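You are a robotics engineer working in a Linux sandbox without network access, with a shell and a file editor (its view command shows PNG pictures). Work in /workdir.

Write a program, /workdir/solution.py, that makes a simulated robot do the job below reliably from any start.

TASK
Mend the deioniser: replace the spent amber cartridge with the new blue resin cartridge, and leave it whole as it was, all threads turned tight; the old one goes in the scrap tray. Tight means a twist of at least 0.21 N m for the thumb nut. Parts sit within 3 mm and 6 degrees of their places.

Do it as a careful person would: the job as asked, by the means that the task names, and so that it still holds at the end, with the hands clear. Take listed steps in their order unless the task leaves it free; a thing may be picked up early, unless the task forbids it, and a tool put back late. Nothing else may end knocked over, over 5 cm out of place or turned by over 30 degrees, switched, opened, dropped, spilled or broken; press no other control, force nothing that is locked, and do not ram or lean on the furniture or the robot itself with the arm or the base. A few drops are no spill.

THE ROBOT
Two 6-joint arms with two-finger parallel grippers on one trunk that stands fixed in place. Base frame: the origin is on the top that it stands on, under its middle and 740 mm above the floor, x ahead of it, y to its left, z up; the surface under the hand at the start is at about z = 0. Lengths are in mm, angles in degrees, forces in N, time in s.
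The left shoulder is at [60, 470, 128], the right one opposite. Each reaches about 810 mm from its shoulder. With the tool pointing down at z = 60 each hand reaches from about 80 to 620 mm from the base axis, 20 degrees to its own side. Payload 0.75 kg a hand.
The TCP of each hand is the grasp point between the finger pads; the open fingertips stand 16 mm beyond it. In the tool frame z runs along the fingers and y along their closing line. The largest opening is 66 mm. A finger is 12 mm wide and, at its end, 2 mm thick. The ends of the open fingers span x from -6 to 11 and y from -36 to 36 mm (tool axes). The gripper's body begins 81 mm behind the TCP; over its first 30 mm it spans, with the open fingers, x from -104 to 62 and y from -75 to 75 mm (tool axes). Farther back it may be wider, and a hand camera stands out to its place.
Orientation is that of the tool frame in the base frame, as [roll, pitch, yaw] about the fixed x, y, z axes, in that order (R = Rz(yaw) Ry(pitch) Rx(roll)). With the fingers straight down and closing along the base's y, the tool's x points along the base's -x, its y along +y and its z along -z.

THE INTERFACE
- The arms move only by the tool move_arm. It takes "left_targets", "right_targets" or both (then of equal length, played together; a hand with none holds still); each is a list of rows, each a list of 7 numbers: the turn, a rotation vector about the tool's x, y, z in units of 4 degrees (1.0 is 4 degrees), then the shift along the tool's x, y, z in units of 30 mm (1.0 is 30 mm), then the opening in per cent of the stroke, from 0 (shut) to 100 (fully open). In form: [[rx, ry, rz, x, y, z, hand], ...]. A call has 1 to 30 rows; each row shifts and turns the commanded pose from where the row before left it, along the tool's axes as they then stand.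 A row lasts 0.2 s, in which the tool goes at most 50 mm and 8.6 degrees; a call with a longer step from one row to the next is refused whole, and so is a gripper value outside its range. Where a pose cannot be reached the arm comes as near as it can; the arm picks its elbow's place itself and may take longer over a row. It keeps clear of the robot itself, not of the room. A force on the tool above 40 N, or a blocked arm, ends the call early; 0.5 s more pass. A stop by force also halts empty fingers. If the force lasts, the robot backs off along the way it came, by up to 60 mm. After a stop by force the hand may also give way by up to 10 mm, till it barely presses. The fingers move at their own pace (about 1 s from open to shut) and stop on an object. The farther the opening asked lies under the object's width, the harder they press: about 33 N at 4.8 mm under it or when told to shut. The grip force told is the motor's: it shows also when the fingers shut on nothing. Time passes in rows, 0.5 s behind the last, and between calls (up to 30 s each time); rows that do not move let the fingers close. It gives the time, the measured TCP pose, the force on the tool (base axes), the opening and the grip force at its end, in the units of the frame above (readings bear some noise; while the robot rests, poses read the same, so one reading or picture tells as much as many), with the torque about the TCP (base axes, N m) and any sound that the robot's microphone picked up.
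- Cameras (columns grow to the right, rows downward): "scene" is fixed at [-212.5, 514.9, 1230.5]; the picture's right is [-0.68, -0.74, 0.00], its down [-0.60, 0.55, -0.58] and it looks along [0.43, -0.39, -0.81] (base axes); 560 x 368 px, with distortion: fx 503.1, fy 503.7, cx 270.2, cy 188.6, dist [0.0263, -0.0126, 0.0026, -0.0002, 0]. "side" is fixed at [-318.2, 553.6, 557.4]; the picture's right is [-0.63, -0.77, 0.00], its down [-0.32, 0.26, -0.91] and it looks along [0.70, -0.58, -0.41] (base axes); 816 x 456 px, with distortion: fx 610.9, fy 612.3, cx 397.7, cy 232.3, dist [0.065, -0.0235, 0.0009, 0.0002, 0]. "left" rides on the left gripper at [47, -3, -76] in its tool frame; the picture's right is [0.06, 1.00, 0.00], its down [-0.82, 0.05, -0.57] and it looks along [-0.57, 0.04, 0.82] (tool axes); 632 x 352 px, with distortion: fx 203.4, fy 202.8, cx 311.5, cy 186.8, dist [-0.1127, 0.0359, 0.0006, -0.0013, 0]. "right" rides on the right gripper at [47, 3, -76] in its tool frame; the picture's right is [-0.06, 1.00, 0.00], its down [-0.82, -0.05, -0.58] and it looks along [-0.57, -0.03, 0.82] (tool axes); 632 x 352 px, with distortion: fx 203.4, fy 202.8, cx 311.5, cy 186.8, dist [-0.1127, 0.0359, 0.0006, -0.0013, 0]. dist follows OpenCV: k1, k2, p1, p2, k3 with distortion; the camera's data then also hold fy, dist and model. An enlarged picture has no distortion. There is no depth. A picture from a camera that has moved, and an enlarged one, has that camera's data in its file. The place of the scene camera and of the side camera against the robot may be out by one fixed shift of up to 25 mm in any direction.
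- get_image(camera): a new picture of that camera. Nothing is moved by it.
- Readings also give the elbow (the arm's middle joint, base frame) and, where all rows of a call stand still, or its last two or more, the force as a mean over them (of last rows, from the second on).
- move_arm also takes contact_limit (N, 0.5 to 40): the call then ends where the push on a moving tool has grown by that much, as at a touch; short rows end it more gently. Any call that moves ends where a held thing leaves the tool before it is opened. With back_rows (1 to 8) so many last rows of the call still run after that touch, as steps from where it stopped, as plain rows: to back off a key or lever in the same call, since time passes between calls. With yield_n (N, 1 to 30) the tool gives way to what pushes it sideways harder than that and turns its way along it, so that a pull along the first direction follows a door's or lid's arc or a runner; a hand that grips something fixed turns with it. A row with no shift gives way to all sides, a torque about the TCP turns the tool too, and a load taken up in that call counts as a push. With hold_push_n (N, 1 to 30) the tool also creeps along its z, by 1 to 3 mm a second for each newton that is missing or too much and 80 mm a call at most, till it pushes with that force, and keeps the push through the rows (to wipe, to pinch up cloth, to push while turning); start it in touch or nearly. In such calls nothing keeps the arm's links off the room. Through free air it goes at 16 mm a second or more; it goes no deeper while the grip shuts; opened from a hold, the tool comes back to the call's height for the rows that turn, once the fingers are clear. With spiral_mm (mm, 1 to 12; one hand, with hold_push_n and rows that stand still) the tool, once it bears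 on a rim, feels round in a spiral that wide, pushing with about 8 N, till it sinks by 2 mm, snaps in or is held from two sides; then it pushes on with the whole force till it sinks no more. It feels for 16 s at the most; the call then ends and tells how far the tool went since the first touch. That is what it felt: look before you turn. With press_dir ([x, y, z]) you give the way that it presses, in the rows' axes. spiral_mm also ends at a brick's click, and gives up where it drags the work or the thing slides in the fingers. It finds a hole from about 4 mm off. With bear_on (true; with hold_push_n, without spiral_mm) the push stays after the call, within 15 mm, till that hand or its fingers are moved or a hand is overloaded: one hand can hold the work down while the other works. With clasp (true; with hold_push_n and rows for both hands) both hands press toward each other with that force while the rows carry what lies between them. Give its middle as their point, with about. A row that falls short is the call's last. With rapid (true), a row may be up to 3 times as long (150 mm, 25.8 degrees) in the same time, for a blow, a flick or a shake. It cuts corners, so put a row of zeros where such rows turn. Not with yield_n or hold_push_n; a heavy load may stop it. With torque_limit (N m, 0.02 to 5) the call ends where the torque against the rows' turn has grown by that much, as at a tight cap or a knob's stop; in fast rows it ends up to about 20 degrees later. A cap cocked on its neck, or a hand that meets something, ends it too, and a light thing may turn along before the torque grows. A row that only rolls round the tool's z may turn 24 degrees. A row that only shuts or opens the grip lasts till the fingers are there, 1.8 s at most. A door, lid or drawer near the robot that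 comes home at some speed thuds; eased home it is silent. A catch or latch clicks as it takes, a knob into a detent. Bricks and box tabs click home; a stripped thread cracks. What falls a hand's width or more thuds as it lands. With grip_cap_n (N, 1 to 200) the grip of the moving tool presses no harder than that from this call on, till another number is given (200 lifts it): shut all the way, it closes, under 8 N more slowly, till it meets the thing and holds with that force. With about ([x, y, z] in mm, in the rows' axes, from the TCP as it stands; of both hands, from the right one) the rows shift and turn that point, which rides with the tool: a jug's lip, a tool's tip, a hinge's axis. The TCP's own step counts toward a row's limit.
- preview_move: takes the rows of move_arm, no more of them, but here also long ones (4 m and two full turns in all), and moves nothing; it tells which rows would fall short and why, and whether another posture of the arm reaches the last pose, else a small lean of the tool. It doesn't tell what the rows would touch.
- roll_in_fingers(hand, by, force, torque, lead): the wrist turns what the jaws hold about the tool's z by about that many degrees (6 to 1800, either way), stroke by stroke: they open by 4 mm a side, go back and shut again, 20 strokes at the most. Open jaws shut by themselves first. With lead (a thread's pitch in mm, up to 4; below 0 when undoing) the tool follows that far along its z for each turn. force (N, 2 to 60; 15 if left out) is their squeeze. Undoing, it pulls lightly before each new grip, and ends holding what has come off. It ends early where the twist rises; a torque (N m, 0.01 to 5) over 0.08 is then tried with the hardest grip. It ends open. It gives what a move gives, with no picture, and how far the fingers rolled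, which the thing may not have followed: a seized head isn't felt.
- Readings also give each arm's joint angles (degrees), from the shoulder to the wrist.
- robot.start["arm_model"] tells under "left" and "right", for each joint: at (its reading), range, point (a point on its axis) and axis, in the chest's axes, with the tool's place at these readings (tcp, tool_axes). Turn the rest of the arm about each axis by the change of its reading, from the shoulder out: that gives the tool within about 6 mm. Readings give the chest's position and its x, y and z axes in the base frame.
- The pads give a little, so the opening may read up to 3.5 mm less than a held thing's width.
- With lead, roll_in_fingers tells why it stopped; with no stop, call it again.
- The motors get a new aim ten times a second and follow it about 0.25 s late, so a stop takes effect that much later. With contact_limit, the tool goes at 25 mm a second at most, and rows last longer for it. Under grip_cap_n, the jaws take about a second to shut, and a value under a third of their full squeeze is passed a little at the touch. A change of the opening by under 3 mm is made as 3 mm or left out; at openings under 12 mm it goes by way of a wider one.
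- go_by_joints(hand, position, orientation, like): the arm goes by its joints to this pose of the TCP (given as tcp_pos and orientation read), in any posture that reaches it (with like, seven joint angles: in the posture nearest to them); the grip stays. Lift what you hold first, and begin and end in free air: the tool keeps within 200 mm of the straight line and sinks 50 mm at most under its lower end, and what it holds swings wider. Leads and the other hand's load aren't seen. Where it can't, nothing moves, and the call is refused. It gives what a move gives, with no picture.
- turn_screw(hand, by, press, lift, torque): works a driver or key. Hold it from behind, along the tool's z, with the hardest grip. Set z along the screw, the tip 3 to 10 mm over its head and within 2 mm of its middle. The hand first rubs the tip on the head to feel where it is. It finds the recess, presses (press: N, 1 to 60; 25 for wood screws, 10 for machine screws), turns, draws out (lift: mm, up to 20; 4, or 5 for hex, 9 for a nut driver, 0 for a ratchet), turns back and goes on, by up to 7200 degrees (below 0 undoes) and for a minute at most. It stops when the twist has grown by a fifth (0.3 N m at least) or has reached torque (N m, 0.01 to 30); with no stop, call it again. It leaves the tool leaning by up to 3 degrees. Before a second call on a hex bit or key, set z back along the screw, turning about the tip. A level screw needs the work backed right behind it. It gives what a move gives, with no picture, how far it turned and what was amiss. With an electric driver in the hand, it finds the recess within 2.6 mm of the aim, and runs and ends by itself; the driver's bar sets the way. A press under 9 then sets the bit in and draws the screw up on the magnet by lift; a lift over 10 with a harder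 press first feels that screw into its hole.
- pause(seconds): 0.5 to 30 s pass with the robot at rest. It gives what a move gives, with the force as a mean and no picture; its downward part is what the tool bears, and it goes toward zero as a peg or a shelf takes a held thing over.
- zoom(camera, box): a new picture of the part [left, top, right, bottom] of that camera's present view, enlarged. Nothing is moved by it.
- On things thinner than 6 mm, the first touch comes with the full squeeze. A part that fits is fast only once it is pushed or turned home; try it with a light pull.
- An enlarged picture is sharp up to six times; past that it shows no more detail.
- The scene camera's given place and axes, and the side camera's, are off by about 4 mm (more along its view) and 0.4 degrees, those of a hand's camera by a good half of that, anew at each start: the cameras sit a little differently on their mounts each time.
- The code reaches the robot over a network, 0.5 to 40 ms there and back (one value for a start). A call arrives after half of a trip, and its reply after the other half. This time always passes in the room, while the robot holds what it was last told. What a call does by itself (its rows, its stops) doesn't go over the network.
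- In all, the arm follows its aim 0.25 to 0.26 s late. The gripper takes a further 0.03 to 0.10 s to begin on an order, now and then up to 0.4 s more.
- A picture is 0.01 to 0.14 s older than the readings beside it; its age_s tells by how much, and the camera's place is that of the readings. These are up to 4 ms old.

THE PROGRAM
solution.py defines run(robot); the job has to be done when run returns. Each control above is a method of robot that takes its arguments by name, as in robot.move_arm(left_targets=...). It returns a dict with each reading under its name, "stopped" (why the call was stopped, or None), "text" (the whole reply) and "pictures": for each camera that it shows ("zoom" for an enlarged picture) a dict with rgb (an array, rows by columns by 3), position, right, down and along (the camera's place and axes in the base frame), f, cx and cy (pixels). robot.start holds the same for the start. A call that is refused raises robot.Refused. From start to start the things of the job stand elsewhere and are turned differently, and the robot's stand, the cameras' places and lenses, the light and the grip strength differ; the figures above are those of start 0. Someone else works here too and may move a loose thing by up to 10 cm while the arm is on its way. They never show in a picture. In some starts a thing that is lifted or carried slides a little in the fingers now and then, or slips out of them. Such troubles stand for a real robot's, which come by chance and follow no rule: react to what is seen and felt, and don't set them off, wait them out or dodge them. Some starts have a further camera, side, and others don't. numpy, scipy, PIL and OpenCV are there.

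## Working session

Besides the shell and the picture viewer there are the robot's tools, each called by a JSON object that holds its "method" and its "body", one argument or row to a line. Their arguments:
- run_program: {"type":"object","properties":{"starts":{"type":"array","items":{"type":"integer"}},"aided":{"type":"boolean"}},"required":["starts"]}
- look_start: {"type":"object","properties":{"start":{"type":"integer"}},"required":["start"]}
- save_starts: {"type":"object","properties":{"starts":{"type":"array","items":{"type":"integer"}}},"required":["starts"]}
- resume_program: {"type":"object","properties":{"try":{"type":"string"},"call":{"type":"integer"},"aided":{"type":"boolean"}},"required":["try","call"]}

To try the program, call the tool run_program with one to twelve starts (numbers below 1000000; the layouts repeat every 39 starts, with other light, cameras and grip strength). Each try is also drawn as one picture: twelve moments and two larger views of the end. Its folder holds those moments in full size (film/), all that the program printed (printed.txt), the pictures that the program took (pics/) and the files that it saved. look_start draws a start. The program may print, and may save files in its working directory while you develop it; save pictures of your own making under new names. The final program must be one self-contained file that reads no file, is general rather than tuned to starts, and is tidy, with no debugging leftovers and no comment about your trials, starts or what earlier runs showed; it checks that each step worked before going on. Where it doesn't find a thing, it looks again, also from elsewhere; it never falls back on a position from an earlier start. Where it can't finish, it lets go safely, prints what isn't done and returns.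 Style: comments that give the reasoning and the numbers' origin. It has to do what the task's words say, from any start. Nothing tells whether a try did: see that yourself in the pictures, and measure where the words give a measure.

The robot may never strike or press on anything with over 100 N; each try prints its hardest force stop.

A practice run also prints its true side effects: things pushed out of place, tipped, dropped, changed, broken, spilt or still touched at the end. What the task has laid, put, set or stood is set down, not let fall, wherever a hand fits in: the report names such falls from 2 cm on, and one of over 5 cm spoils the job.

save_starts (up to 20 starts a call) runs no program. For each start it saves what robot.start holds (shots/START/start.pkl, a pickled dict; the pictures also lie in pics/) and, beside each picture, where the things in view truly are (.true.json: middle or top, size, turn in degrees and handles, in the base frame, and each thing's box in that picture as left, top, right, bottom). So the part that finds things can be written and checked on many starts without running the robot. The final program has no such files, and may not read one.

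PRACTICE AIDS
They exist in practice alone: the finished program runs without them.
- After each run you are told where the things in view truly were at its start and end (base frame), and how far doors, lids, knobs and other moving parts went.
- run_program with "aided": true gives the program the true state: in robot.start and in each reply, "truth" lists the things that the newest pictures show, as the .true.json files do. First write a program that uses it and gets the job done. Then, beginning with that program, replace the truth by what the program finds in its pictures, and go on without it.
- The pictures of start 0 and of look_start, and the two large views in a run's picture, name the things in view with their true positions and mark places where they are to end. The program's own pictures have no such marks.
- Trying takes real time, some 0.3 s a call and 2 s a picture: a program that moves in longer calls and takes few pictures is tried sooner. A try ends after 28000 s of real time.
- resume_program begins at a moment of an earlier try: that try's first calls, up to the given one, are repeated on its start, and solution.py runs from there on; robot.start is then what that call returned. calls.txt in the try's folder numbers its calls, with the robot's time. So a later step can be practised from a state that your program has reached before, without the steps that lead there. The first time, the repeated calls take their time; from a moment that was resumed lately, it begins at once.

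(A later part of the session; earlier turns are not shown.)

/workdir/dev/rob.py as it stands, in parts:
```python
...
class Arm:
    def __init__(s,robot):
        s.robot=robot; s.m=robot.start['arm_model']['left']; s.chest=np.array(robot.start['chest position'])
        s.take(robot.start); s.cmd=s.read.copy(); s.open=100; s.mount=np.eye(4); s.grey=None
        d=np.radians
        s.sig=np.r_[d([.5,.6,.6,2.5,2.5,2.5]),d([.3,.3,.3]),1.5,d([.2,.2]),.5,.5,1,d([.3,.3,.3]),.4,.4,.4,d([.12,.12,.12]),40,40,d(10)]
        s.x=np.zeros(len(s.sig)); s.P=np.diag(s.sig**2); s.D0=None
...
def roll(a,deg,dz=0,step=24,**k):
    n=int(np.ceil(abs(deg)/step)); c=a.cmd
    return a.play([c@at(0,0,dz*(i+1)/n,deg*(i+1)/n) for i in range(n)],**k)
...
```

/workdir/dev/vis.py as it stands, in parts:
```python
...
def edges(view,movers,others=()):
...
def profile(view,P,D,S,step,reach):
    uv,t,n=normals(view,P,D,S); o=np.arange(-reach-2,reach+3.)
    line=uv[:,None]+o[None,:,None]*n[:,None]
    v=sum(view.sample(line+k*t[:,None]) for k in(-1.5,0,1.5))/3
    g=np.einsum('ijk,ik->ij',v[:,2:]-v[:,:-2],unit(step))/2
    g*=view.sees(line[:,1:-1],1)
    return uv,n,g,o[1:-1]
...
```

View /workdir/v/g.png

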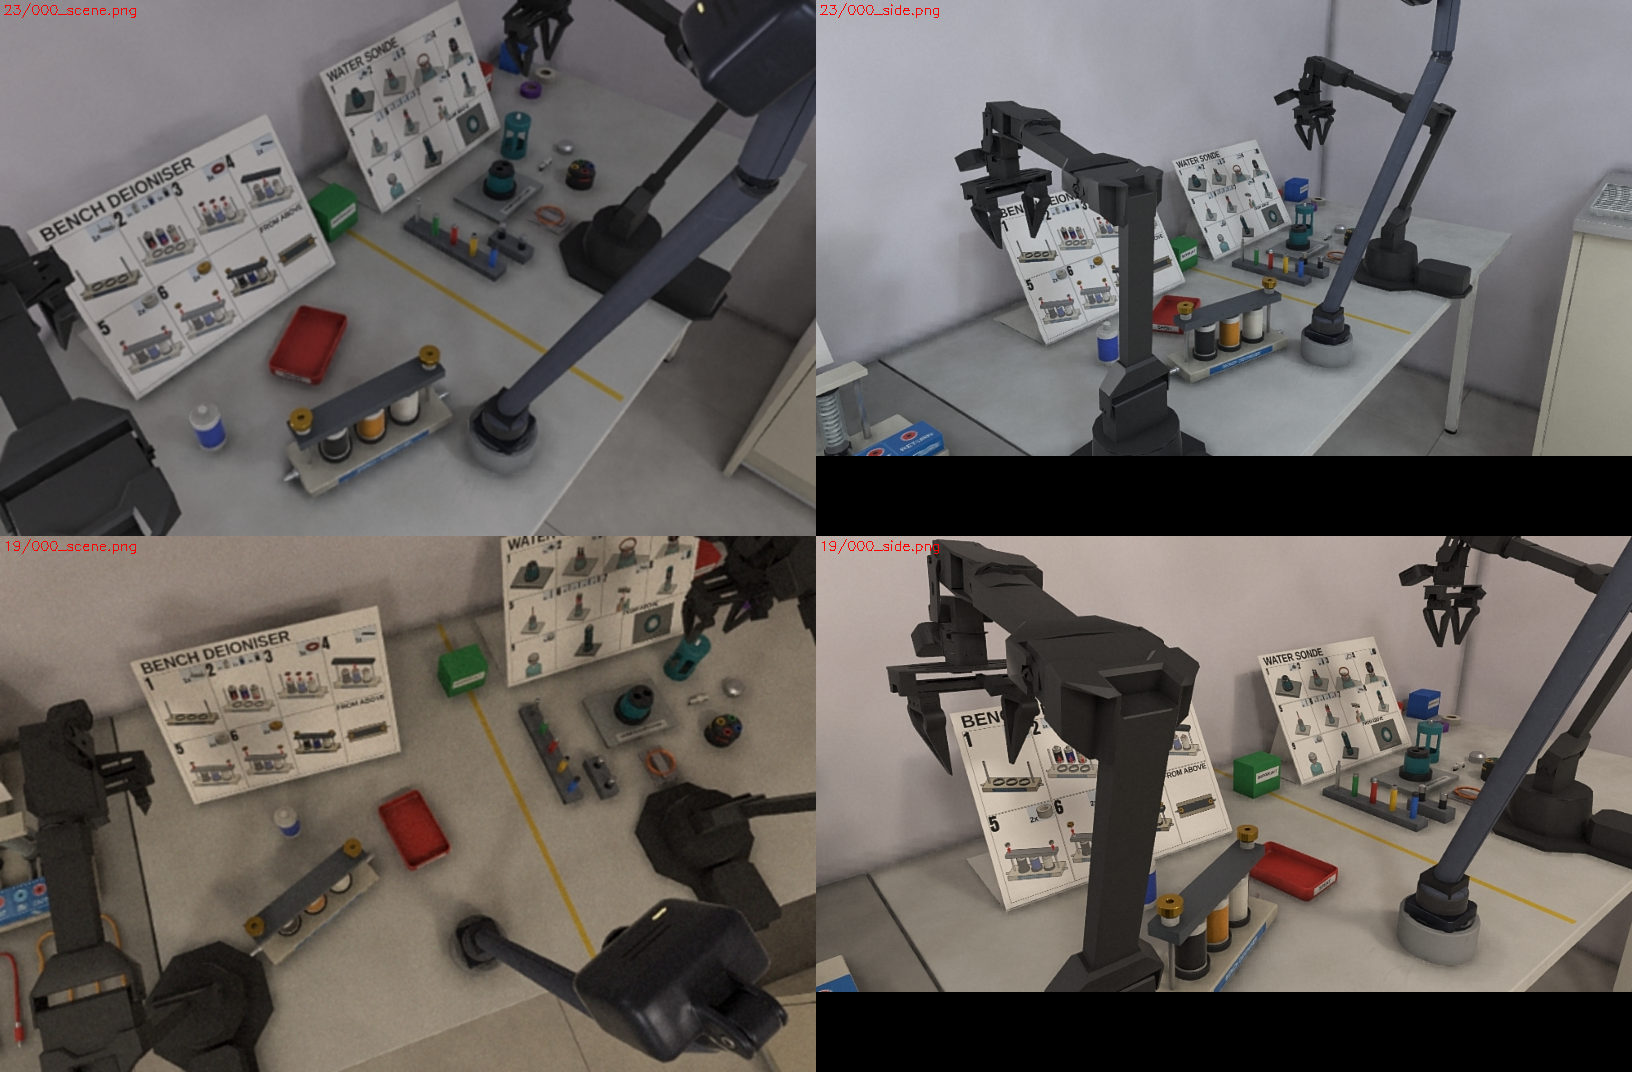

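```bash
mkdir -p /workdir/src; cd /workdir/src; cat > a_geom.py <<'E'
"""Mend the deioniser: swap the spent amber cartridge for the blue one.

The left arm does the whole job. It takes off the thumb nuts, the sleeves and the head and sets them
on free table, moves the seal from the amber cartridge to the blue one (which comes without), stands
the amber one in the scrap tray and the blue one in the cup, and builds the rest up again.

Every place comes from the hand camera: known shapes are fitted to the edges in its pictures. The same
fits calibrate the arm, whose readings are some degrees off. Units are mm, N and N m; angles are in
radians inside, and in degrees where a name or a comment says so. Poses are 4 x 4 matrices.
"""
import itertools
import re

import cv2
import numpy as np
from numpy.linalg import inv, norm, solve
from scipy.spatial.transform import Rotation


class Trouble(Exception):
    """A step cannot be done."""


class Slipped(Trouble):
    """The part is no longer between the fingers."""


# ---------------------------------------------------------------- poses

def rotation(vector):
    return cv2.Rodrigues(np.array(vector, float))[0]


def rotvec(R):
    return Rotation.from_matrix(R).as_rotvec()


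def frame(R=np.eye(3), p=(0, 0, 0)):
    T = np.eye(4)
    T[:3, :3], T[:3, 3] = R, p
    return T


def at(x, y, z=0, yaw=0):
    """An upright pose; yaw in degrees."""
    return frame(rotation([0, 0, np.radians(yaw)]), [x, y, z])


def pitch(degrees):
    return frame(rotation([0, np.radians(degrees), 0]))


def hand_pose(p, yaw, lean=0):
    """Fingers down at p, the camera looking towards yaw; lean swings the fingertips that way (degrees)."""
    return at(*p, yaw) @ pitch(180 - lean)


def heading(T):
    """The yaw of an upright pose or a hand pose, in degrees."""
    return np.degrees(np.arctan2(-T[0, 1], T[1, 1]))


def wrap(degrees):
    return (degrees + 180) % 360 - 180


def apply(T, points):
    return np.asarray(points, float) @ T[:3, :3].T + T[:3, 3]


def unit(v):
    return v / np.maximum(norm(v, axis=-1, keepdims=True), 1e-9)


def gap(A, B):
    """Shift and turn that take B to A, in base axes."""
    return np.r_[A[:3, 3] - B[:3, 3], rotvec(A[:3, :3] @ B[:3, :3].T)]


def nudge(T, step):
    return frame(rotation(step[3:]) @ T[:3, :3], T[:3, 3] + step[:3])


def raised(T, dz):
    return at(0, 0, dz) @ T


def twist(step, centre):
    """The motion that turns by step[3:] about centre and shifts by step[:3]."""
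    R = rotation(step[3:])
    return frame(R, centre - R @ centre + step[:3])


# ---------------------------------------------------------------- the parts

# Colours are multiples of the table's grey, which takes out the light and the camera's colour cast.
TABLE, BRASS, SLATE, BEIGE, BLACK, WHITE, STEEL, AMBER, BLUE, RED, BORE = np.array([
    (1, 1, 1), (.95, .68, .18), (.48, .51, .56), (1.1, 1.08, .98), (.27, .27, .27), (1.25, 1.25, 1.25),
    (1, 1, 1.03), (1.3, .75, .2), (.35, .45, 1.15), (.85, .22, .18), (.35, .25, .1)])


def can(radius, z0, z1, colour, x=0):
    return 'can', np.array([x, 0, (z0 + z1) / 2]), np.array([radius, radius, (z1 - z0) / 2]), colour


def box(length, width, z0, z1, colour, x=0):
    return 'box', np.array([x, 0, (z0 + z1) / 2]), np.array([length / 2, width / 2, (z1 - z0) / 2]), colour


def cartridge(colour):
    return [can(20, 0, 11, WHITE), can(19.95, 11, 59.4, colour), can(20, 59.4, 69.5, WHITE),
            can(6.95, 69.5, 83.2, WHITE)]


# Outlines as the cameras see them, measured by triangulation; z = 0 is each part's underside.
SHAPES = {
    'base': [box(239.2, 83.9, 1, 22, BEIGE)] + [can(3.9, 22, 133.5, STEEL, x) for x in (-100, 100)]
            + [can(24.15, 22, 32.1, BLACK, x) for x in (-58, 0, 58)],
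    'carbon': cartridge(BLACK), 'fine': cartridge(WHITE), 'amber': cartridge(AMBER), 'blue': cartridge(BLUE),
    'seal': [can(13.5, 0, 5, RED)],
    'head': [box(229.6, 41.6, .4, 16, SLATE)],
    'sleeve': [can(9.8, 0, 9.8, WHITE), can(5.4, 9.7, 9.82, .6 * TABLE)],
    'nut': [can(8.5, 0, 5.3, BRASS), can(14.95, 5.3, 16, BRASS), can(4.2, 15.9, 16.02, BORE)],
    'tray': [box(88, 138, 1, 23, RED)],
}
# Where each part belongs in the frame of the base: x runs from the carbon to the fine filter cartridge.
HOME = {
    'base': at(0, 0), 'carbon': at(-58, 0, 22), 'fine': at(58, 0, 22), 'amber': at(0, 0, 22), 'blue': at(0, 0, 22),
    'seal 1': at(-58, 0, 92), 'seal': at(0, 0, 92), 'seal 2': at(58, 0, 92), 'head': at(0, 0, 97),
    'sleeve 1': at(-100, 0, 113), 'sleeve 2': at(100, 0, 113), 'nut 1': at(-100, 0, 123), 'nut 2': at(100, 0, 123),
}
ROD_TOP, CUP_TOP, SPIGOT_TOP, SHOULDER_OF_CARTRIDGE = 134, 32, 84, 70


def kind(name):
    return name.split()[0]


def shape(name):
    return SHAPES[kind(name)]


def height(name):
    return max(centre[2] + half[2] for _, centre, half, _ in shape(name))


def distance(points, parts):
    """How far each point is from the nearest of parts, a list of (solids, pose); below 0 inside."""
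    nearest = np.full(points.shape[:-1], np.inf)
    for solids, T in parts:
        local = apply(inv(T), points)
        for form, centre, half, _ in solids:
            d = abs(local - centre) - half
            if form == 'can':
                d = np.stack([norm((local - centre)[..., :2], axis=-1) - half[0], d[..., 2]], -1)
            nearest = np.minimum(nearest, norm(np.maximum(d, 0), axis=-1) + np.minimum(d.max(-1), 0))
    return nearest


E
cat > b_vis.py <<'E'
# ---------------------------------------------------------------- seeing

# Brightness, red against green, yellow against blue.
OPPONENT = np.array([[.33, .33, .33], [1, -1, 0], [.5, .5, -1]])
# One finger as two convex pieces, in tool axes, y counted from its pad: (x, z, (y, y)).
FINGER = [np.array([(x, y, z) for x, z, ys in piece for y in ys], float) for piece in (
    [(8.6, 17.1, (0, 2)), (-1.2, 17.1, (0, 2)), (19, -36, (5, 26)), (19, -55, (6, 26)), (-27, -53, (6.5, 24))],
    [(19, -36, (6, 24)), (27, -42, (6, 25)), (30, -62, (6, 26)), (-27, -53, (6.5, 24)), (-30, -70, (7, 24)),
     (19, -72, (6, 24))])]
# The outline of a fingertip against the table, from its outer flank round to its inner one.
FINGERTIP = np.array([(15, 16.3, -15), (8.6, 1.9, 17.1), (8, -.07, 17.1), (-1.15, -.14, 17.05), (-12.6, 3.06, -14.4)])


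class View:
    """A picture with its camera."""

    def __init__(self, picture, grey=None):
        rgb = np.asarray(picture['rgb'], float)
        self.size = np.array(rgb.shape[1::-1])
        axes = np.c_[picture['right'], picture['down'], picture['along']]
        self.pose = frame(Rotation.from_matrix(axes).as_matrix(), picture['position'])
        self.f = np.array([picture['f'], picture.get('fy', picture['f'])])
        self.centre = np.array([picture['cx'], picture['cy']])
        self.lens = np.array(picture.get('dist', [0] * 5), float)
        if grey is None:  # most of what is bright and has no colour is table
            pixels = rgb.reshape(-1, 3)[::7]
            level = pixels.mean(1)
            plain = (np.ptp(pixels, axis=1) < .25 * level) & (level > np.percentile(level, 55))
            grey = np.median(pixels[plain] if plain.any() else pixels, 0)
        self.grey = grey
        self.image = cv2.GaussianBlur((rgb / grey @ OPPONENT.T).astype(np.float32), (0, 0), .7)
        self.free = np.ones(rgb.shape[:2], np.uint8)

    def project(self, points):
        c = apply(inv(self.pose), points)
        x, y = (np.clip(c[..., i] / np.maximum(c[..., 2], 1e-3), -2.5, 2.5) for i in (0, 1))
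        k1, k2, p1, p2, k3 = self.lens
        r = x * x + y * y
        g = 1 + r * (k1 + r * (k2 + r * k3))
        bent = np.stack([x * g + 2 * p1 * x * y + p2 * (r + 2 * x * x), y * g + p1 * (r + 2 * y * y) + 2 * p2 * x * y], -1)
        return bent * self.f + self.centre

    def hide_fingers(self, width):
        """Mask the fingers; the pose must be that in the tool frame."""
        for side, piece in itertools.product((-1, 1), FINGER):
            P = (piece + [0, width / 2, 0]) * [1, side, 1]
            P = np.concatenate([P[:, None] * t + P * (1 - t) for t in (.15, .3, .5)]).reshape(-1, 3)  # the lens bends edges
            cv2.fillConvexPoly(self.free, cv2.convexHull(np.round(self.project(P)).astype(np.int32)), 0)
        side = 2 * int(.012 * self.f[0]) + 3  # about 1 mm more at the fingertips
        self.free = cv2.erode(self.free, np.ones((side, side), np.uint8))

    def sample(self, uv):
        uv = uv.astype(np.float32)
        return cv2.remap(self.image, uv[..., 0], uv[..., 1], cv2.INTER_LINEAR, borderMode=cv2.BORDER_REPLICATE)

    def sees(self, uv, border=3):
        inside = ((uv > border) & (uv < self.size - 1 - border)).all(-1)
        uv = np.clip(uv, 0, self.size - 1).astype(int)
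        return inside & (self.free[uv[..., 1], uv[..., 0]] > 0)


def cast(parts, eye, points):
    """Range and colour of what a ray from eye towards each point meets first."""
    rays = unit(points - eye)
    nearest, colours = np.full(len(points), np.inf), np.tile(TABLE, (len(points), 1))
    for solids, T in parts:
        origin, d = apply(inv(T), eye), rays @ T[:3, :3]
        d = np.where(abs(d) < 1e-9, 1e-9, d)
        for form, centre, half, colour in solids:
            o = origin - centre
            near, far = np.sort([(-half - o) / d, (half - o) / d], 0)
            if form == 'can':
                a, b = (d[:, :2] ** 2).sum(1), d[:, :2] @ o[:2]
                square = b * b - a * (o[:2] @ o[:2] - half[0] ** 2)
                root = np.sqrt(np.maximum(square, 0))
                wall, leave = (-b - root) / a, np.where(square > 0, (-b + root) / a, -1)
            else:
                wall, leave = near[:, :2].max(1), far[:, :2].min(1)
            t = np.maximum(wall, near[:, 2])
            hit = (t < np.minimum(leave, far[:, 2])) & (t > 0) & (t < nearest)
            nearest[hit] = t[hit]
            colours[hit] = colour * np.where(wall[hit] > near[hit, 2], .8, 1)[:, None]  # walls get less light
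    return nearest, colours


def outline(solid, eye, step):
    """Points on a solid's edges and silhouette, and the edge's direction at each."""
    form, centre, half, _ = solid
    points, ways, lines = [], [], []
    if form == 'can':
        a = np.linspace(0, 2 * np.pi, int(np.clip(2 * np.pi * half[0] / step, 12, 72)), endpoint=False)
        for z in (-1, 1):
            points.append(half * np.c_[np.cos(a), np.sin(a), 0 * a + z])
            ways.append(np.c_[-np.sin(a), np.cos(a), 0 * a])
        o = eye - centre
        if norm(o[:2]) > 1.05 * half[0]:
            for a in np.arctan2(o[1], o[0]) + np.array([-1, 1]) * np.arccos(half[0] / norm(o[:2])):
                lines.append([half * [np.cos(a), np.sin(a), z] for z in (-1, 1)])
    else:
        for k, a, b in itertools.product(range(3), (-1, 1), (-1, 1)):
            lines.append([half * np.roll([end, a, b], k) for end in (-1, 1)])
    for a, b in lines:
        n = int(min(norm(b - a) / step, 60))
        points.append(a + (b - a) * (np.arange(n)[:, None] + .5) / max(n, 1))
        ways.append(np.tile(unit(b - a), (n, 1)))
    return np.concatenate(points) + centre, np.concatenate(ways)


def part_edges(view, parts, others):
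    """The edges of parts that the view should show: points, ways along and across, and the step in colour."""
    eye = view.pose[:3, 3]
    P, along = [], []
    for solids, T in parts:
        local = apply(inv(T), eye)
        for solid in solids:
            points, ways = outline(solid, local, 5 * norm(local - solid[1]) / view.f[0])  # every 5 px
            P.append(apply(T, points))
            along.append(ways @ T[:3, :3].T)
    P, along = np.concatenate(P), np.concatenate(along)
    keep = view.sees(view.project(P)) & ((P - eye) @ view.pose[:3, 2] > 15)
    P, along = P[keep], along[keep]
    reach, across = norm(P - eye, axis=1), unit(np.cross(along, P - eye))
    wide = 2.5 * reach[:, None] / view.f[0]  # an edge with another within 2.5 px is too blurred to use
    ranges, colours = cast(parts + others, eye, np.concatenate([P + o * across for o in (-wide, -.2, .2, wide)]))
    ranges, colours = ranges.reshape(4, -1), colours.reshape(4, -1, 3) @ OPPONENT.T
    before, step, behind = np.diff(colours, axis=0)
    size = norm(step, axis=1)
    keep = (ranges[1:3].max(0) > reach - 1) & (size > .09) & (norm(before, axis=1) + norm(behind, axis=1) < size / 2)
    return P[keep], along[keep], across[keep], step[keep]


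def finger_edges(view, motion):
    """The same for the two fingertips, which are dark against the table."""
    P, along, inner = [], [], []
    for side in (-1, 1):
        corners = (FINGERTIP + [0, view.width / 2, 0]) * [1, side, 1]
        for a, b, t in ((1, 0, np.linspace(.05, .9, 20)), (2, 3, np.linspace(.2, .8, 6)), (3, 4, np.linspace(.05, .95, 20))):
            P.append(corners[a] + np.outer(t, corners[b] - corners[a]))
            along.append(np.tile(unit(corners[b] - corners[a]), (len(t), 1)))
            inner.append(np.tile([2, side * (view.width / 2 + 4), 2], (len(t), 1)))
    P, inner = apply(motion, np.concatenate(P)), apply(motion, np.concatenate(inner))
    along = np.concatenate(along) @ motion[:3, :3].T
    across = unit(np.cross(along, P - view.pose[:3, 3]))
    across *= np.sign(((P - inner) * across).sum(1))[:, None]
    keep = view.sees(view.project(P))
    return P[keep], along[keep], across[keep], np.tile([.6, 0, 0], (keep.sum(), 1))


def match(view, P, along, across, step, reach):
    """Search up to reach px across each edge for its step in colour: normals, offsets and weights."""
    uv = view.project(P)
    tangent = unit(view.project(P + .1 * along) - uv)
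    normal = tangent[:, ::-1] * [1, -1]
    normal *= np.sign(((view.project(P + .1 * across) - uv) * normal).sum(1))[:, None]
    offsets = np.arange(-reach - 2, reach + 3.)
    line = uv[:, None] + offsets[:, None] * normal[:, None]
    colours = sum(view.sample(line + k * tangent[:, None]) for k in (-1.5, 0, 1.5)) / 3
    slope = np.einsum('ijk,ik->ij', colours[:, 2:] - colours[:, :-2], unit(step)) / 2 * view.sees(line[:, 1:-1], 1)
    size, middle = norm(step, axis=1), slope[:, 1:-1]
    peaks = (middle >= slope[:, :-2]) & (middle > slope[:, 2:])
    merit = np.minimum(middle / (.02 + .1 * size[:, None]), 1.3) * peaks * np.exp(-.7 * (offsets[2:-2] / reach) ** 2)
    best = merit.argmax(1)
    a, b, c = (slope[np.arange(len(P)), best + k] for k in range(3))
    found = (merit.max(1) > 0) & (b > .008 + .035 * size)  # well above the grain
    offset = offsets[best + 2] + .5 * (a - c) / np.minimum(a - 2 * b + c, -1e-6)
    return normal, np.where(found, offset, 0), found * np.clip(b / .07, 0, 1)


class Fit:
    """The small motion about centre that lays edges(view, motion) on the pictures.

    prior is that motion's covariance beforehand, cov afterwards; score is the share of the edge points
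    that the pictures bear out. The search narrows from pass to pass and drops what does not agree.
    """

    def __init__(self, views, edges, centre, prior, reaches):
        self.step, self.cov, self.score, self.count = np.zeros(6), prior, 0, 0
        self.motion, stiffness = np.eye(4), inv(prior)
        for reach in reaches:
            rows = []
            for view in views:
                P, *rest = edges(view, self.motion)
                if len(P):
                    normal, offset, weight = match(view, P, *rest, reach)
                    G = np.stack([((view.project(P + .05 * e) - view.project(P)) * normal).sum(1) / .05 for e in np.eye(3)], 1)
                    rows.append(np.c_[G, np.cross(P - apply(self.motion, centre), G), offset, weight])
            if not rows:
                self.score = self.count = 0
                return
            rows = np.concatenate(rows)
            J, offset, weight, d = rows[:, :6], rows[:, 6], rows[:, 7], np.zeros(6)
            for scale in np.geomspace(reach, max(.8, reach / 4), 5):
                w = weight / (1 + ((offset - J @ d) / scale) ** 2) ** 2 / (2 + scale) ** 2
                H = J.T @ (J * w[:, None]) + stiffness
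                d = solve(H, J.T @ (w * offset) - stiffness @ self.step)
            self.step = np.r_[self.step[:3] + d[:3], rotvec(rotation(d[3:]) @ rotation(self.step[3:]))]
            agree = (weight > 0) & (abs(offset - J @ d) < 1.2)
            self.motion, self.cov, self.score, self.count = twist(self.step, centre), inv(H), agree.mean(), agree.sum()


def fit_parts(views, parts, others, centre, prior, reaches):
    return Fit(views, lambda view, motion: part_edges(view, [(solids, motion @ T) for solids, T in parts], others),
               centre, prior, reaches)


def spread(shift, degrees, T=np.eye(4)):
    """Covariance of a small motion, from standard deviations along and about the axes of T."""
    B = np.kron(np.eye(2), T[:3, :3]) * np.r_[shift, np.radians(degrees)]
    return B @ B.T


E
cat > c_arm.py <<'E'
# ---------------------------------------------------------------- the arm

JOINTS = [0, 1, 3, 4, 5, 6]  # the third of the seven readings is no joint
TIP = 18.4  # the fingertips touch down this far beyond the TCP
# What the filter estimates, with its spread at the start: the offsets of the six joints, the sag of
# three, the table's height and slope, the tool's offset, a rest that is good only near one pose, and
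# x, y and yaw of the deioniser and of one loose part.
UNKNOWN = np.r_[np.radians([.5, .6, .6, 2.5, 2.5, 2.5, .3, .3, .3]), 1.5, np.radians([.2, .2]),
                .5, .5, 1, np.radians([.3] * 3), .4, .4, .4, np.radians([.12] * 3), 1, 1, .01, 1, 1, .01]
LOCAL, DEVICE, LOOSE = slice(18, 24), slice(24, 27), slice(27, 30)
# A joint stops short of its aim by its friction; this much the stopping place varies from move to move.
SCATTER = np.radians([.09, .15, .17, .1, .13, .11])


class Arm:
    """The left arm: its true pose from readings and pictures, and moves that allow for sag and friction."""

    def __init__(self, robot):
        self.robot = robot
        model, chest = robot.start['arm_model']['left'], np.array(robot.start['chest position'])
        self.axes = unit(np.array(model['axis'], float)[JOINTS])
        self.points = np.array(model['point'])[JOINTS] + chest
        self.zero, self.limits = np.radians(model['at'])[JOINTS], np.radians(model['range'])[JOINTS]
        self.tool = frame(Rotation.from_matrix(np.transpose(model['tool_axes'])).as_matrix(), model['tcp'] + chest)
        self.shoulder = self.points[1]
        self.state, self.cov, self.anchors = np.zeros(len(UNKNOWN)), np.diag(UNKNOWN ** 2), {}
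        self.mount, self.grey, self.opening = np.eye(4), None, 66
        # Per joint: how its sag differs from the usual one, and its friction as a multiple of the usual one.
        self.habit = np.tile([0., 1], (6, 1))
        self.habit_cov = np.tile(np.diag([np.radians(.3), .25]) ** 2, (6, 1, 1))
        self.read = None
        self.take(robot.start)
        self.command = self.read

    # -- where it is

    def take(self, reply):
        read = frame(Rotation.from_euler('xyz', reply['left_orientation'], degrees=True).as_matrix(), reply['left_tcp_pos'])
        if self.read is not None:  # what was learnt about one pose fades with the way from it
            moved = gap(read, self.read)
            keep = np.exp(-norm(moved[:3]) / 150 - norm(moved[3:]) / 1.5)
            self.state[LOCAL] *= keep
            self.cov[LOCAL] *= keep
            self.cov[:, LOCAL] *= keep
            self.cov[LOCAL, LOCAL] += np.diag(UNKNOWN[LOCAL] ** 2) * (1 - keep ** 2)
            self.habit_cov[:, 0, 0] += np.radians(norm(moved[:3]) / 800 + norm(moved[3:]) / 12) ** 2 + 1e-7
        self.read, self.reply = read, reply
        self.q = self.solve(read, np.radians(reply['left_joint angles'])[JOINTS], lambda q: self.chain(q)[0])
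        self.width, self.torque = reply['left_grip_width'], reply['left_wrist_torque'][2]
        self.push = reply.get('left_mean force', reply['left_wrist_force'])[2]

    def chain(self, q):
        """Tool pose and Jacobian as the robot reckons them."""
        G, axes, points = np.eye(4), [], []
        for axis, point, angle in zip(self.axes, self.points, q - self.zero):
            axes.append(G[:3, :3] @ axis)
            points.append(apply(G, point))
            R = rotation(axis * angle)
            G = G @ frame(R, point - R @ point)
        T = G @ self.tool
        return T, np.c_[np.cross(axes, T[:3, 3] - np.array(points)), axes].T

    def true(self, q=None, state=None):
        """The tool's true pose at the readings q."""
        q, x = self.q if q is None else q, self.state if state is None else state
        offsets = x[:6].copy()
        offsets[[1, 2, 4]] += x[6:9] * (self.chain(q)[1][2, [1, 2, 4]] + [300, 250, 0]) / 300  # sag goes with the lever
        table = twist(np.r_[0, 0, x[9:12], 0], np.array([280., 200, 0]))
        return nudge(table @ self.chain(q + offsets)[0] @ twist(x[12:18], np.zeros(3)), x[LOCAL])

    def solve(self, T, q, pose):
        for _ in range(30):
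            step = solve(self.chain(q)[1], gap(T, pose(q)))
            q = q + step * min(1, .3 / (abs(step).max() + 1e-9))
            if abs(step).max() < 5e-5:
                return q
        raise Trouble('a place is out of reach')

    def aim(self, T, near=None):
        """The readings at which the tool truly is at T."""
        return self.solve(T, self.q if near is None else near, self.true)

    def bearing(self, p):
        return np.degrees(np.arctan2(p[1] - self.shoulder[1], p[0] - self.shoulder[0]))

    def radius(self, p):
        return norm(np.asarray(p)[..., :2] - self.shoulder[:2], axis=-1)

    def reaches(self, T):
        """The wrist lies 201 mm behind the TCP; the arm is 606 mm long up to it and needs some bend."""
        wrist = apply(T, [0, 0, -201])
        return norm(wrist - self.shoulder) < 598 and self.radius(wrist) > 125

    # -- calibration by pictures

    def anchor(self, slot, T, shift, degrees):
        """Start the estimate of a thing afresh at T."""
        self.anchors[slot.start] = T
        self.state[slot] = self.cov[slot] = self.cov[:, slot] = 0
        self.loosen(slot, shift, degrees)

    def loosen(self, slot, shift, degrees):
        self.cov[slot, slot] += np.diag([shift, shift, np.radians(degrees)]) ** 2

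    def place_of(self, slot, state=None):
        x, y, yaw = (self.state if state is None else state)[slot]
        return nudge(self.anchors[slot.start], np.array([x, y, 0, 0, 0, yaw]))

    def picture(self, around=None):
        """A view of the hand camera, enlarged about a point in tool axes if one is given."""
        if around is None:
            view = self.whole = View(self.robot.get_image(camera='left')['pictures']['left'])
            self.grey = view.grey
        else:
            half = np.array([115, 65])
            self.whole.pose = self.whole.local
            corner = np.clip(self.whole.project(np.array(around, float)) - half, 0, self.whole.size - 2 * half)
            reply = self.robot.zoom(camera='left', box=[int(v) for v in np.r_[corner, corner + 2 * half]])
            view = View(reply['pictures']['zoom'], self.grey)
        view.pose = view.local = self.mount @ inv(self.read) @ view.pose
        view.q, view.width = self.q, self.width
        return view

    def look(self, close=None, whole=True):
        """Views in the base frame: the whole picture, and an enlarged one about the point close."""
        views = [self.picture()] if whole else []
        if close is not None:
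            views.append(self.picture(apply(inv(self.true()), close)))
        for view in views:
            view.pose = view.local
            view.hide_fingers(self.width)
        return self.placed(views)

    def placed(self, views):
        for view in views:
            view.pose = self.true(view.q) @ view.local
        return views

    def calibrate_camera(self):
        """The camera sits up to 5 mm off its place on the hand; the fingertips show by how much."""
        views = []
        for opening in (30, 66):
            self.grip(opening)
            views += [self.picture(), self.picture([0, 0, 0])]
        for view in views:
            view.pose = view.local
        fit = Fit(views, finger_edges, views[0].local[:3, 3], spread([2.5] * 3, [.3] * 3), (20, 14, 8, 5, 3, 3))
        if fit.score > .5:
            self.mount = inv(fit.motion) @ self.mount
        return fit.score > .5

    def sight(self, views, slot, parts, others=(), reaches=(8, 5, 3, 3)):
        """Fit a thing, given as parts in its own frame, to views taken at one pose."""
        q, thing = views[0].q, self.place_of(slot)
        tool = self.true(q)

        def apparent(state):
            motion = tool @ inv(self.true(q, state)) @ self.place_of(slot, state) @ inv(thing)
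            return gap(motion @ tool, tool)
        H = np.transpose([apparent(self.state + 1e-3 * step) / (1e-3 * step.max()) for step in np.diag(UNKNOWN)])
        prior = H @ self.cov @ H.T
        fit = fit_parts(self.placed(views), [(solids, thing @ T) for solids, T in parts], list(others), tool[:3, 3], prior, reaches)
        fit.prior, fit.gain = prior, self.cov @ H.T @ inv(prior)
        return fit

    def learn(self, fit):
        """A Kalman step: share a fit out between the thing's place and the arm's errors."""
        self.state = self.state + fit.gain @ fit.step
        cov = self.cov - fit.gain @ (fit.prior - fit.cov) @ fit.gain.T
        self.cov = (cov + cov.T) / 2

    # -- moving

    def usual(self, q):
        """Each joint's usual sag and friction, as lags behind its aim; the shoulder's grow with the reach."""
        r = self.radius(self.chain(q)[0][:3, 3])
        return np.radians([[0, .9 - .0037 * r, 0, .15, 0, 0], [.3, max(.3, .0016 * r), .42, .18, .15, .3]]).T

    def sag(self, q):
        return self.usual(q)[:, 0] + self.habit[:, 0]

    def friction(self, q):
        return self.usual(q)[:, 1] * self.habit[:, 1]

    def play(self, poses, openings=None, **options):
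        """Command poses, one a row. The robot takes shifts to 0.1 mm, so the same rounding is kept here."""
        rows, trail = [], [self.command]
        for T, opening in zip(poses, openings or [self.opening] * len(poses)):
            step = inv(trail[-1]) @ T
            turn, shift = np.round(np.degrees(rotvec(step[:3, :3])), 2), np.round(step[:3, 3], 1)
            rows.append([*turn / 4, *shift / 30, opening / .66])
            trail.append(trail[-1] @ frame(rotation(np.radians(turn)), shift))
        self.take(self.robot.move_arm(left_targets=np.clip(rows, -100, 100).tolist(), **options))
        self.command, self.opening, stopped = trail[-1], opening, self.reply['stopped']
        if stopped:  # the command then lies on the rows' line, as far along as the tool got
            way = [nudge(a, gap(b, a) * t) for a, b in zip(trail, trail[1:]) for t in np.linspace(0, 1, 25)]
            self.command = min(way, key=lambda T: norm(gap(T, self.read) * [1, 1, 1, 100, 100, 100]))
            self.habit_cov[:, 0, 0] += np.radians(.5) ** 2
        return stopped

    def send(self, aims, free=True, ways=None):
        """Command joint aims. After a move through free air, learn from the joints that moved in ways."""
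        poses = []
        for T in [self.chain(aim)[0] for aim in aims]:
            last = poses[-1] if poses else self.command
            step = gap(T, last)
            n = int(max(norm(step[:3]) / 48, np.degrees(norm(step[3:])) / 8.4)) + 1  # a row's limits
            poses += [nudge(last, step * (i + 1) / n) for i in range(n)]
        for i in range(0, len(poses), 30):
            stopped = self.play(poses[i:i + 30])
            if stopped:
                raise Trouble(stopped)
        if free and ways is not None:
            usual = self.usual(self.q)
            for j in np.flatnonzero(ways):
                h, P = np.array([1, ways[j] * usual[j, 1]]), self.habit_cov[j]
                gain = P @ h / (h @ P @ h + SCATTER[j] ** 2)
                self.habit[j] += gain * (aims[-1][j] - self.q[j] - usual[j, 0] - h @ self.habit[j])
                self.habit_cov[j] = P - np.outer(gain, h @ P)

    def follow(self, path, free=True):
        """Go along true poses; each joint is aimed ahead by its sag and, the way it moves, its friction."""
        joints = [self.q]
        for T in path:
            joints.append(self.aim(T, joints[-1]))
        joints = np.array(joints)
        if (joints[1:] < self.limits[:, 0]).any() or (joints[1:] > self.limits[:, 1]).any():
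            raise Trouble('a place is out of reach')
        ways = np.sign(np.diff(joints, axis=0)) * (np.ptp(joints, axis=0) > np.radians(.15))
        aims = [q + self.sag(q) + way * self.friction(q) for q, way in zip(joints[1:], ways)]
        steady = (joints[-1] - joints[max(0, len(joints) - 5)]) * ways[-1] > np.radians(.6)
        self.send(aims, free, ways[-1] * steady)

    def glide(self, T, step=12, free=True):
        """Go straight to T in rows of step mm."""
        start = self.true()
        way = gap(T, start)
        n = int(max(norm(way[:3]) / step, np.degrees(norm(way[3:])) / 6)) + 1
        self.follow([nudge(start, way * (i + 1) / n) for i in range(n)], free)

    def settle(self, T, point, tolerance, yaw_degrees=3., tries=14):
        """Bring a point of the tool within tolerance of where T has it; needs 8 mm of room to the sides.

        A stuck joint cannot creep, it jumps by 0.3 degrees or so. So those joints that can best mend the
        error back off upwards and come again, while the others are left stuck where they are.
        """
        scale = 1 / np.r_[tolerance, tolerance, 2, np.radians([.9, .9, yaw_degrees])]
        for _ in range(tries):
            now, J = self.true(), self.chain(self.q)[1]
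            error = scale * np.r_[apply(T, point) - apply(now, point), gap(T, now)[3:]]
            if max(norm(error[:2]), abs(error[2]), norm(error[3:5]), abs(error[5])) < 1:
                return True
            A = scale[:, None] * np.r_[J[:3] + np.cross(J[3:].T, now[:3, :3] @ point).T, J[3:]]

            def plan(chosen):
                step = np.linalg.lstsq(A * chosen, error, rcond=None)[0] * chosen
                return ((error - A @ step) ** 2).sum() + .6 * ((A * SCATTER * chosen) ** 2).sum(), step, chosen
            _, step, chosen = min((plan(np.array(c)) for c in itertools.product((0, 1), repeat=6) if any(c)), key=lambda p: p[0])
            aim, friction = self.q + step + self.sag(self.q), self.friction(self.q) * chosen
            back = np.minimum(step, 0) * 0 + (np.radians(.6) + 2 * friction) * chosen
            self.send([aim - back, aim - back, aim + (friction - back) / 2, aim + friction], ways=chosen)
        return False

    def sink(self, depth, force=7):
        """Go down by depth or till something bears the tool with about that force; tells how far it went.

        Only the shoulder turns. It is about as high as the work, so the way is vertical, and the other
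        joints stay stuck and add no error. Its spring gives 0.35 degrees per N m.
        """
        q, start = self.q, self.true()[2, 3]
        lever, friction = -self.chain(q)[1][2, 1], self.friction(q)[1]
        aim, gone = q + self.sag(q), 0
        aim[1] += friction + min(depth, 4) / lever
        while True:
            self.send([aim, aim])
            gone = start - self.true()[2, 3]
            behind = aim[1] - self.q[1] - self.sag(q)[1] - friction
            if gone > depth - .7 or self.push > force + 3 or behind > friction / 2 + np.radians(.35e-3 * force * lever):
                return gone
            aim[1] += np.clip(depth - gone, 1.5, 2.5) / lever

    def relax(self):
        """Aim each joint where it stands, so that the tool neither presses nor springs when it lets go."""
        self.send([self.q + self.sag(self.q)])

    def grip(self, opening, force=None):
        options = {} if force is None else {'grip_cap_n': force}
        self.play([self.command] * 3, [opening] * 3, **options)
        self.habit_cov[1:3, 0, 0] += np.radians(.15) ** 2  # the load may change


E
```

```text
(no output)
```

```bash
cd /workdir; ls; ls src dev; cat src/a_geom.py
```

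```text
dev
grid.py
ls_starts.py
mont.py
pics
runs
shots
solution.py
src
start0
v
dev:
__pycache__
arm0.py
ba.py
fing.py
rob.py
t1.py
t2.py
t3.py
t4.py
t5.py
tri.py
truths.pkl
vis.py

src:
a_geom.py
b_vis.py
c_arm.py
"""Mend the deioniser: swap the spent amber cartridge for the blue one.

The left arm does the whole job. It takes off the thumb nuts, the sleeves and the head and sets them
on free table, moves the seal from the amber cartridge to the blue one (which comes without), stands
the amber one in the scrap tray and the blue one in the cup, and builds the rest up again.

Every place comes from the hand camera: known shapes are fitted to the edges in its pictures. The same
fits calibrate the arm, whose readings are some degrees off. Units are mm, N and N m; angles are in
radians inside, and in degrees where a name or a comment says so. Poses are 4 x 4 matrices.
"""
import itertools
import re

import cv2
import numpy as np
from numpy.linalg import inv, norm, solve
from scipy.spatial.transform import Rotation


class Trouble(Exception):
    """A step cannot be done."""


class Slipped(Trouble):
    """The part is no longer between the fingers."""


# ---------------------------------------------------------------- poses

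def rotation(vector):
    return cv2.Rodrigues(np.array(vector, float))[0]


def rotvec(R):
    return Rotation.from_matrix(R).as_rotvec()


def frame(R=np.eye(3), p=(0, 0, 0)):
    T = np.eye(4)
    T[:3, :3], T[:3, 3] = R, p
    return T


def at(x, y, z=0, yaw=0):
    """An upright pose; yaw in degrees."""
    return frame(rotation([0, 0, np.radians(yaw)]), [x, y, z])


def pitch(degrees):
    return frame(rotation([0, np.radians(degrees), 0]))


def hand_pose(p, yaw, lean=0):
    """Fingers down at p, the camera looking towards yaw; lean swings the fingertips that way (degrees)."""
    return at(*p, yaw) @ pitch(180 - lean)


def heading(T):
    """The yaw of an upright pose or a hand pose, in degrees."""
    return np.degrees(np.arctan2(-T[0, 1], T[1, 1]))


def wrap(degrees):
    return (degrees + 180) % 360 - 180


def apply(T, points):
    return np.asarray(points, float) @ T[:3, :3].T + T[:3, 3]


def unit(v):
    return v / np.maximum(norm(v, axis=-1, keepdims=True), 1e-9)


def gap(A, B):
    """Shift and turn that take B to A, in base axes."""
    return np.r_[A[:3, 3] - B[:3, 3], rotvec(A[:3, :3] @ B[:3, :3].T)]


def nudge(T, step):
    return frame(rotation(step[3:]) @ T[:3, :3], T[:3, 3] + step[:3])


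def raised(T, dz):
    return at(0, 0, dz) @ T


def twist(step, centre):
    """The motion that turns by step[3:] about centre and shifts by step[:3]."""
    R = rotation(step[3:])
    return frame(R, centre - R @ centre + step[:3])


# ---------------------------------------------------------------- the parts

# Colours are multiples of the table's grey, which takes out the light and the camera's colour cast.
TABLE, BRASS, SLATE, BEIGE, BLACK, WHITE, STEEL, AMBER, BLUE, RED, BORE = np.array([
    (1, 1, 1), (.95, .68, .18), (.48, .51, .56), (1.1, 1.08, .98), (.27, .27, .27), (1.25, 1.25, 1.25),
    (1, 1, 1.03), (1.3, .75, .2), (.35, .45, 1.15), (.85, .22, .18), (.35, .25, .1)])


def can(radius, z0, z1, colour, x=0):
    return 'can', np.array([x, 0, (z0 + z1) / 2]), np.array([radius, radius, (z1 - z0) / 2]), colour


def box(length, width, z0, z1, colour, x=0):
    return 'box', np.array([x, 0, (z0 + z1) / 2]), np.array([length / 2, width / 2, (z1 - z0) / 2]), colour


def cartridge(colour):
    return [can(20, 0, 11, WHITE), can(19.95, 11, 59.4, colour), can(20, 59.4, 69.5, WHITE),
            can(6.95, 69.5, 83.2, WHITE)]


# Outlines as the cameras see them, measured by triangulation; z = 0 is each part's underside.
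SHAPES = {
    'base': [box(239.2, 83.9, 1, 22, BEIGE)] + [can(3.9, 22, 133.5, STEEL, x) for x in (-100, 100)]
            + [can(24.15, 22, 32.1, BLACK, x) for x in (-58, 0, 58)],
    'carbon': cartridge(BLACK), 'fine': cartridge(WHITE), 'amber': cartridge(AMBER), 'blue': cartridge(BLUE),
    'seal': [can(13.5, 0, 5, RED)],
    'head': [box(229.6, 41.6, .4, 16, SLATE)],
    'sleeve': [can(9.8, 0, 9.8, WHITE), can(5.4, 9.7, 9.82, .6 * TABLE)],
    'nut': [can(8.5, 0, 5.3, BRASS), can(14.95, 5.3, 16, BRASS), can(4.2, 15.9, 16.02, BORE)],
    'tray': [box(88, 138, 1, 23, RED)],
}
# Where each part belongs in the frame of the base: x runs from the carbon to the fine filter cartridge.
HOME = {
    'base': at(0, 0), 'carbon': at(-58, 0, 22), 'fine': at(58, 0, 22), 'amber': at(0, 0, 22), 'blue': at(0, 0, 22),
    'seal 1': at(-58, 0, 92), 'seal': at(0, 0, 92), 'seal 2': at(58, 0, 92), 'head': at(0, 0, 97),
    'sleeve 1': at(-100, 0, 113), 'sleeve 2': at(100, 0, 113), 'nut 1': at(-100, 0, 123), 'nut 2': at(100, 0, 123),
}
ROD_TOP, CUP_TOP, SPIGOT_TOP, SHOULDER_OF_CARTRIDGE = 134, 32, 84, 70


def kind(name):
    return name.split()[0]


def shape(name):
    return SHAPES[kind(name)]


def height(name):
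    return max(centre[2] + half[2] for _, centre, half, _ in shape(name))


def distance(points, parts):
    """How far each point is from the nearest of parts, a list of (solids, pose); below 0 inside."""
    nearest = np.full(points.shape[:-1], np.inf)
    for solids, T in parts:
        local = apply(inv(T), points)
        for form, centre, half, _ in solids:
            d = abs(local - centre) - half
            if form == 'can':
                d = np.stack([norm((local - centre)[..., :2], axis=-1) - half[0], d[..., 2]], -1)
            nearest = np.minimum(nearest, norm(np.maximum(d, 0), axis=-1) + np.minimum(d.max(-1), 0))
    return nearest
```

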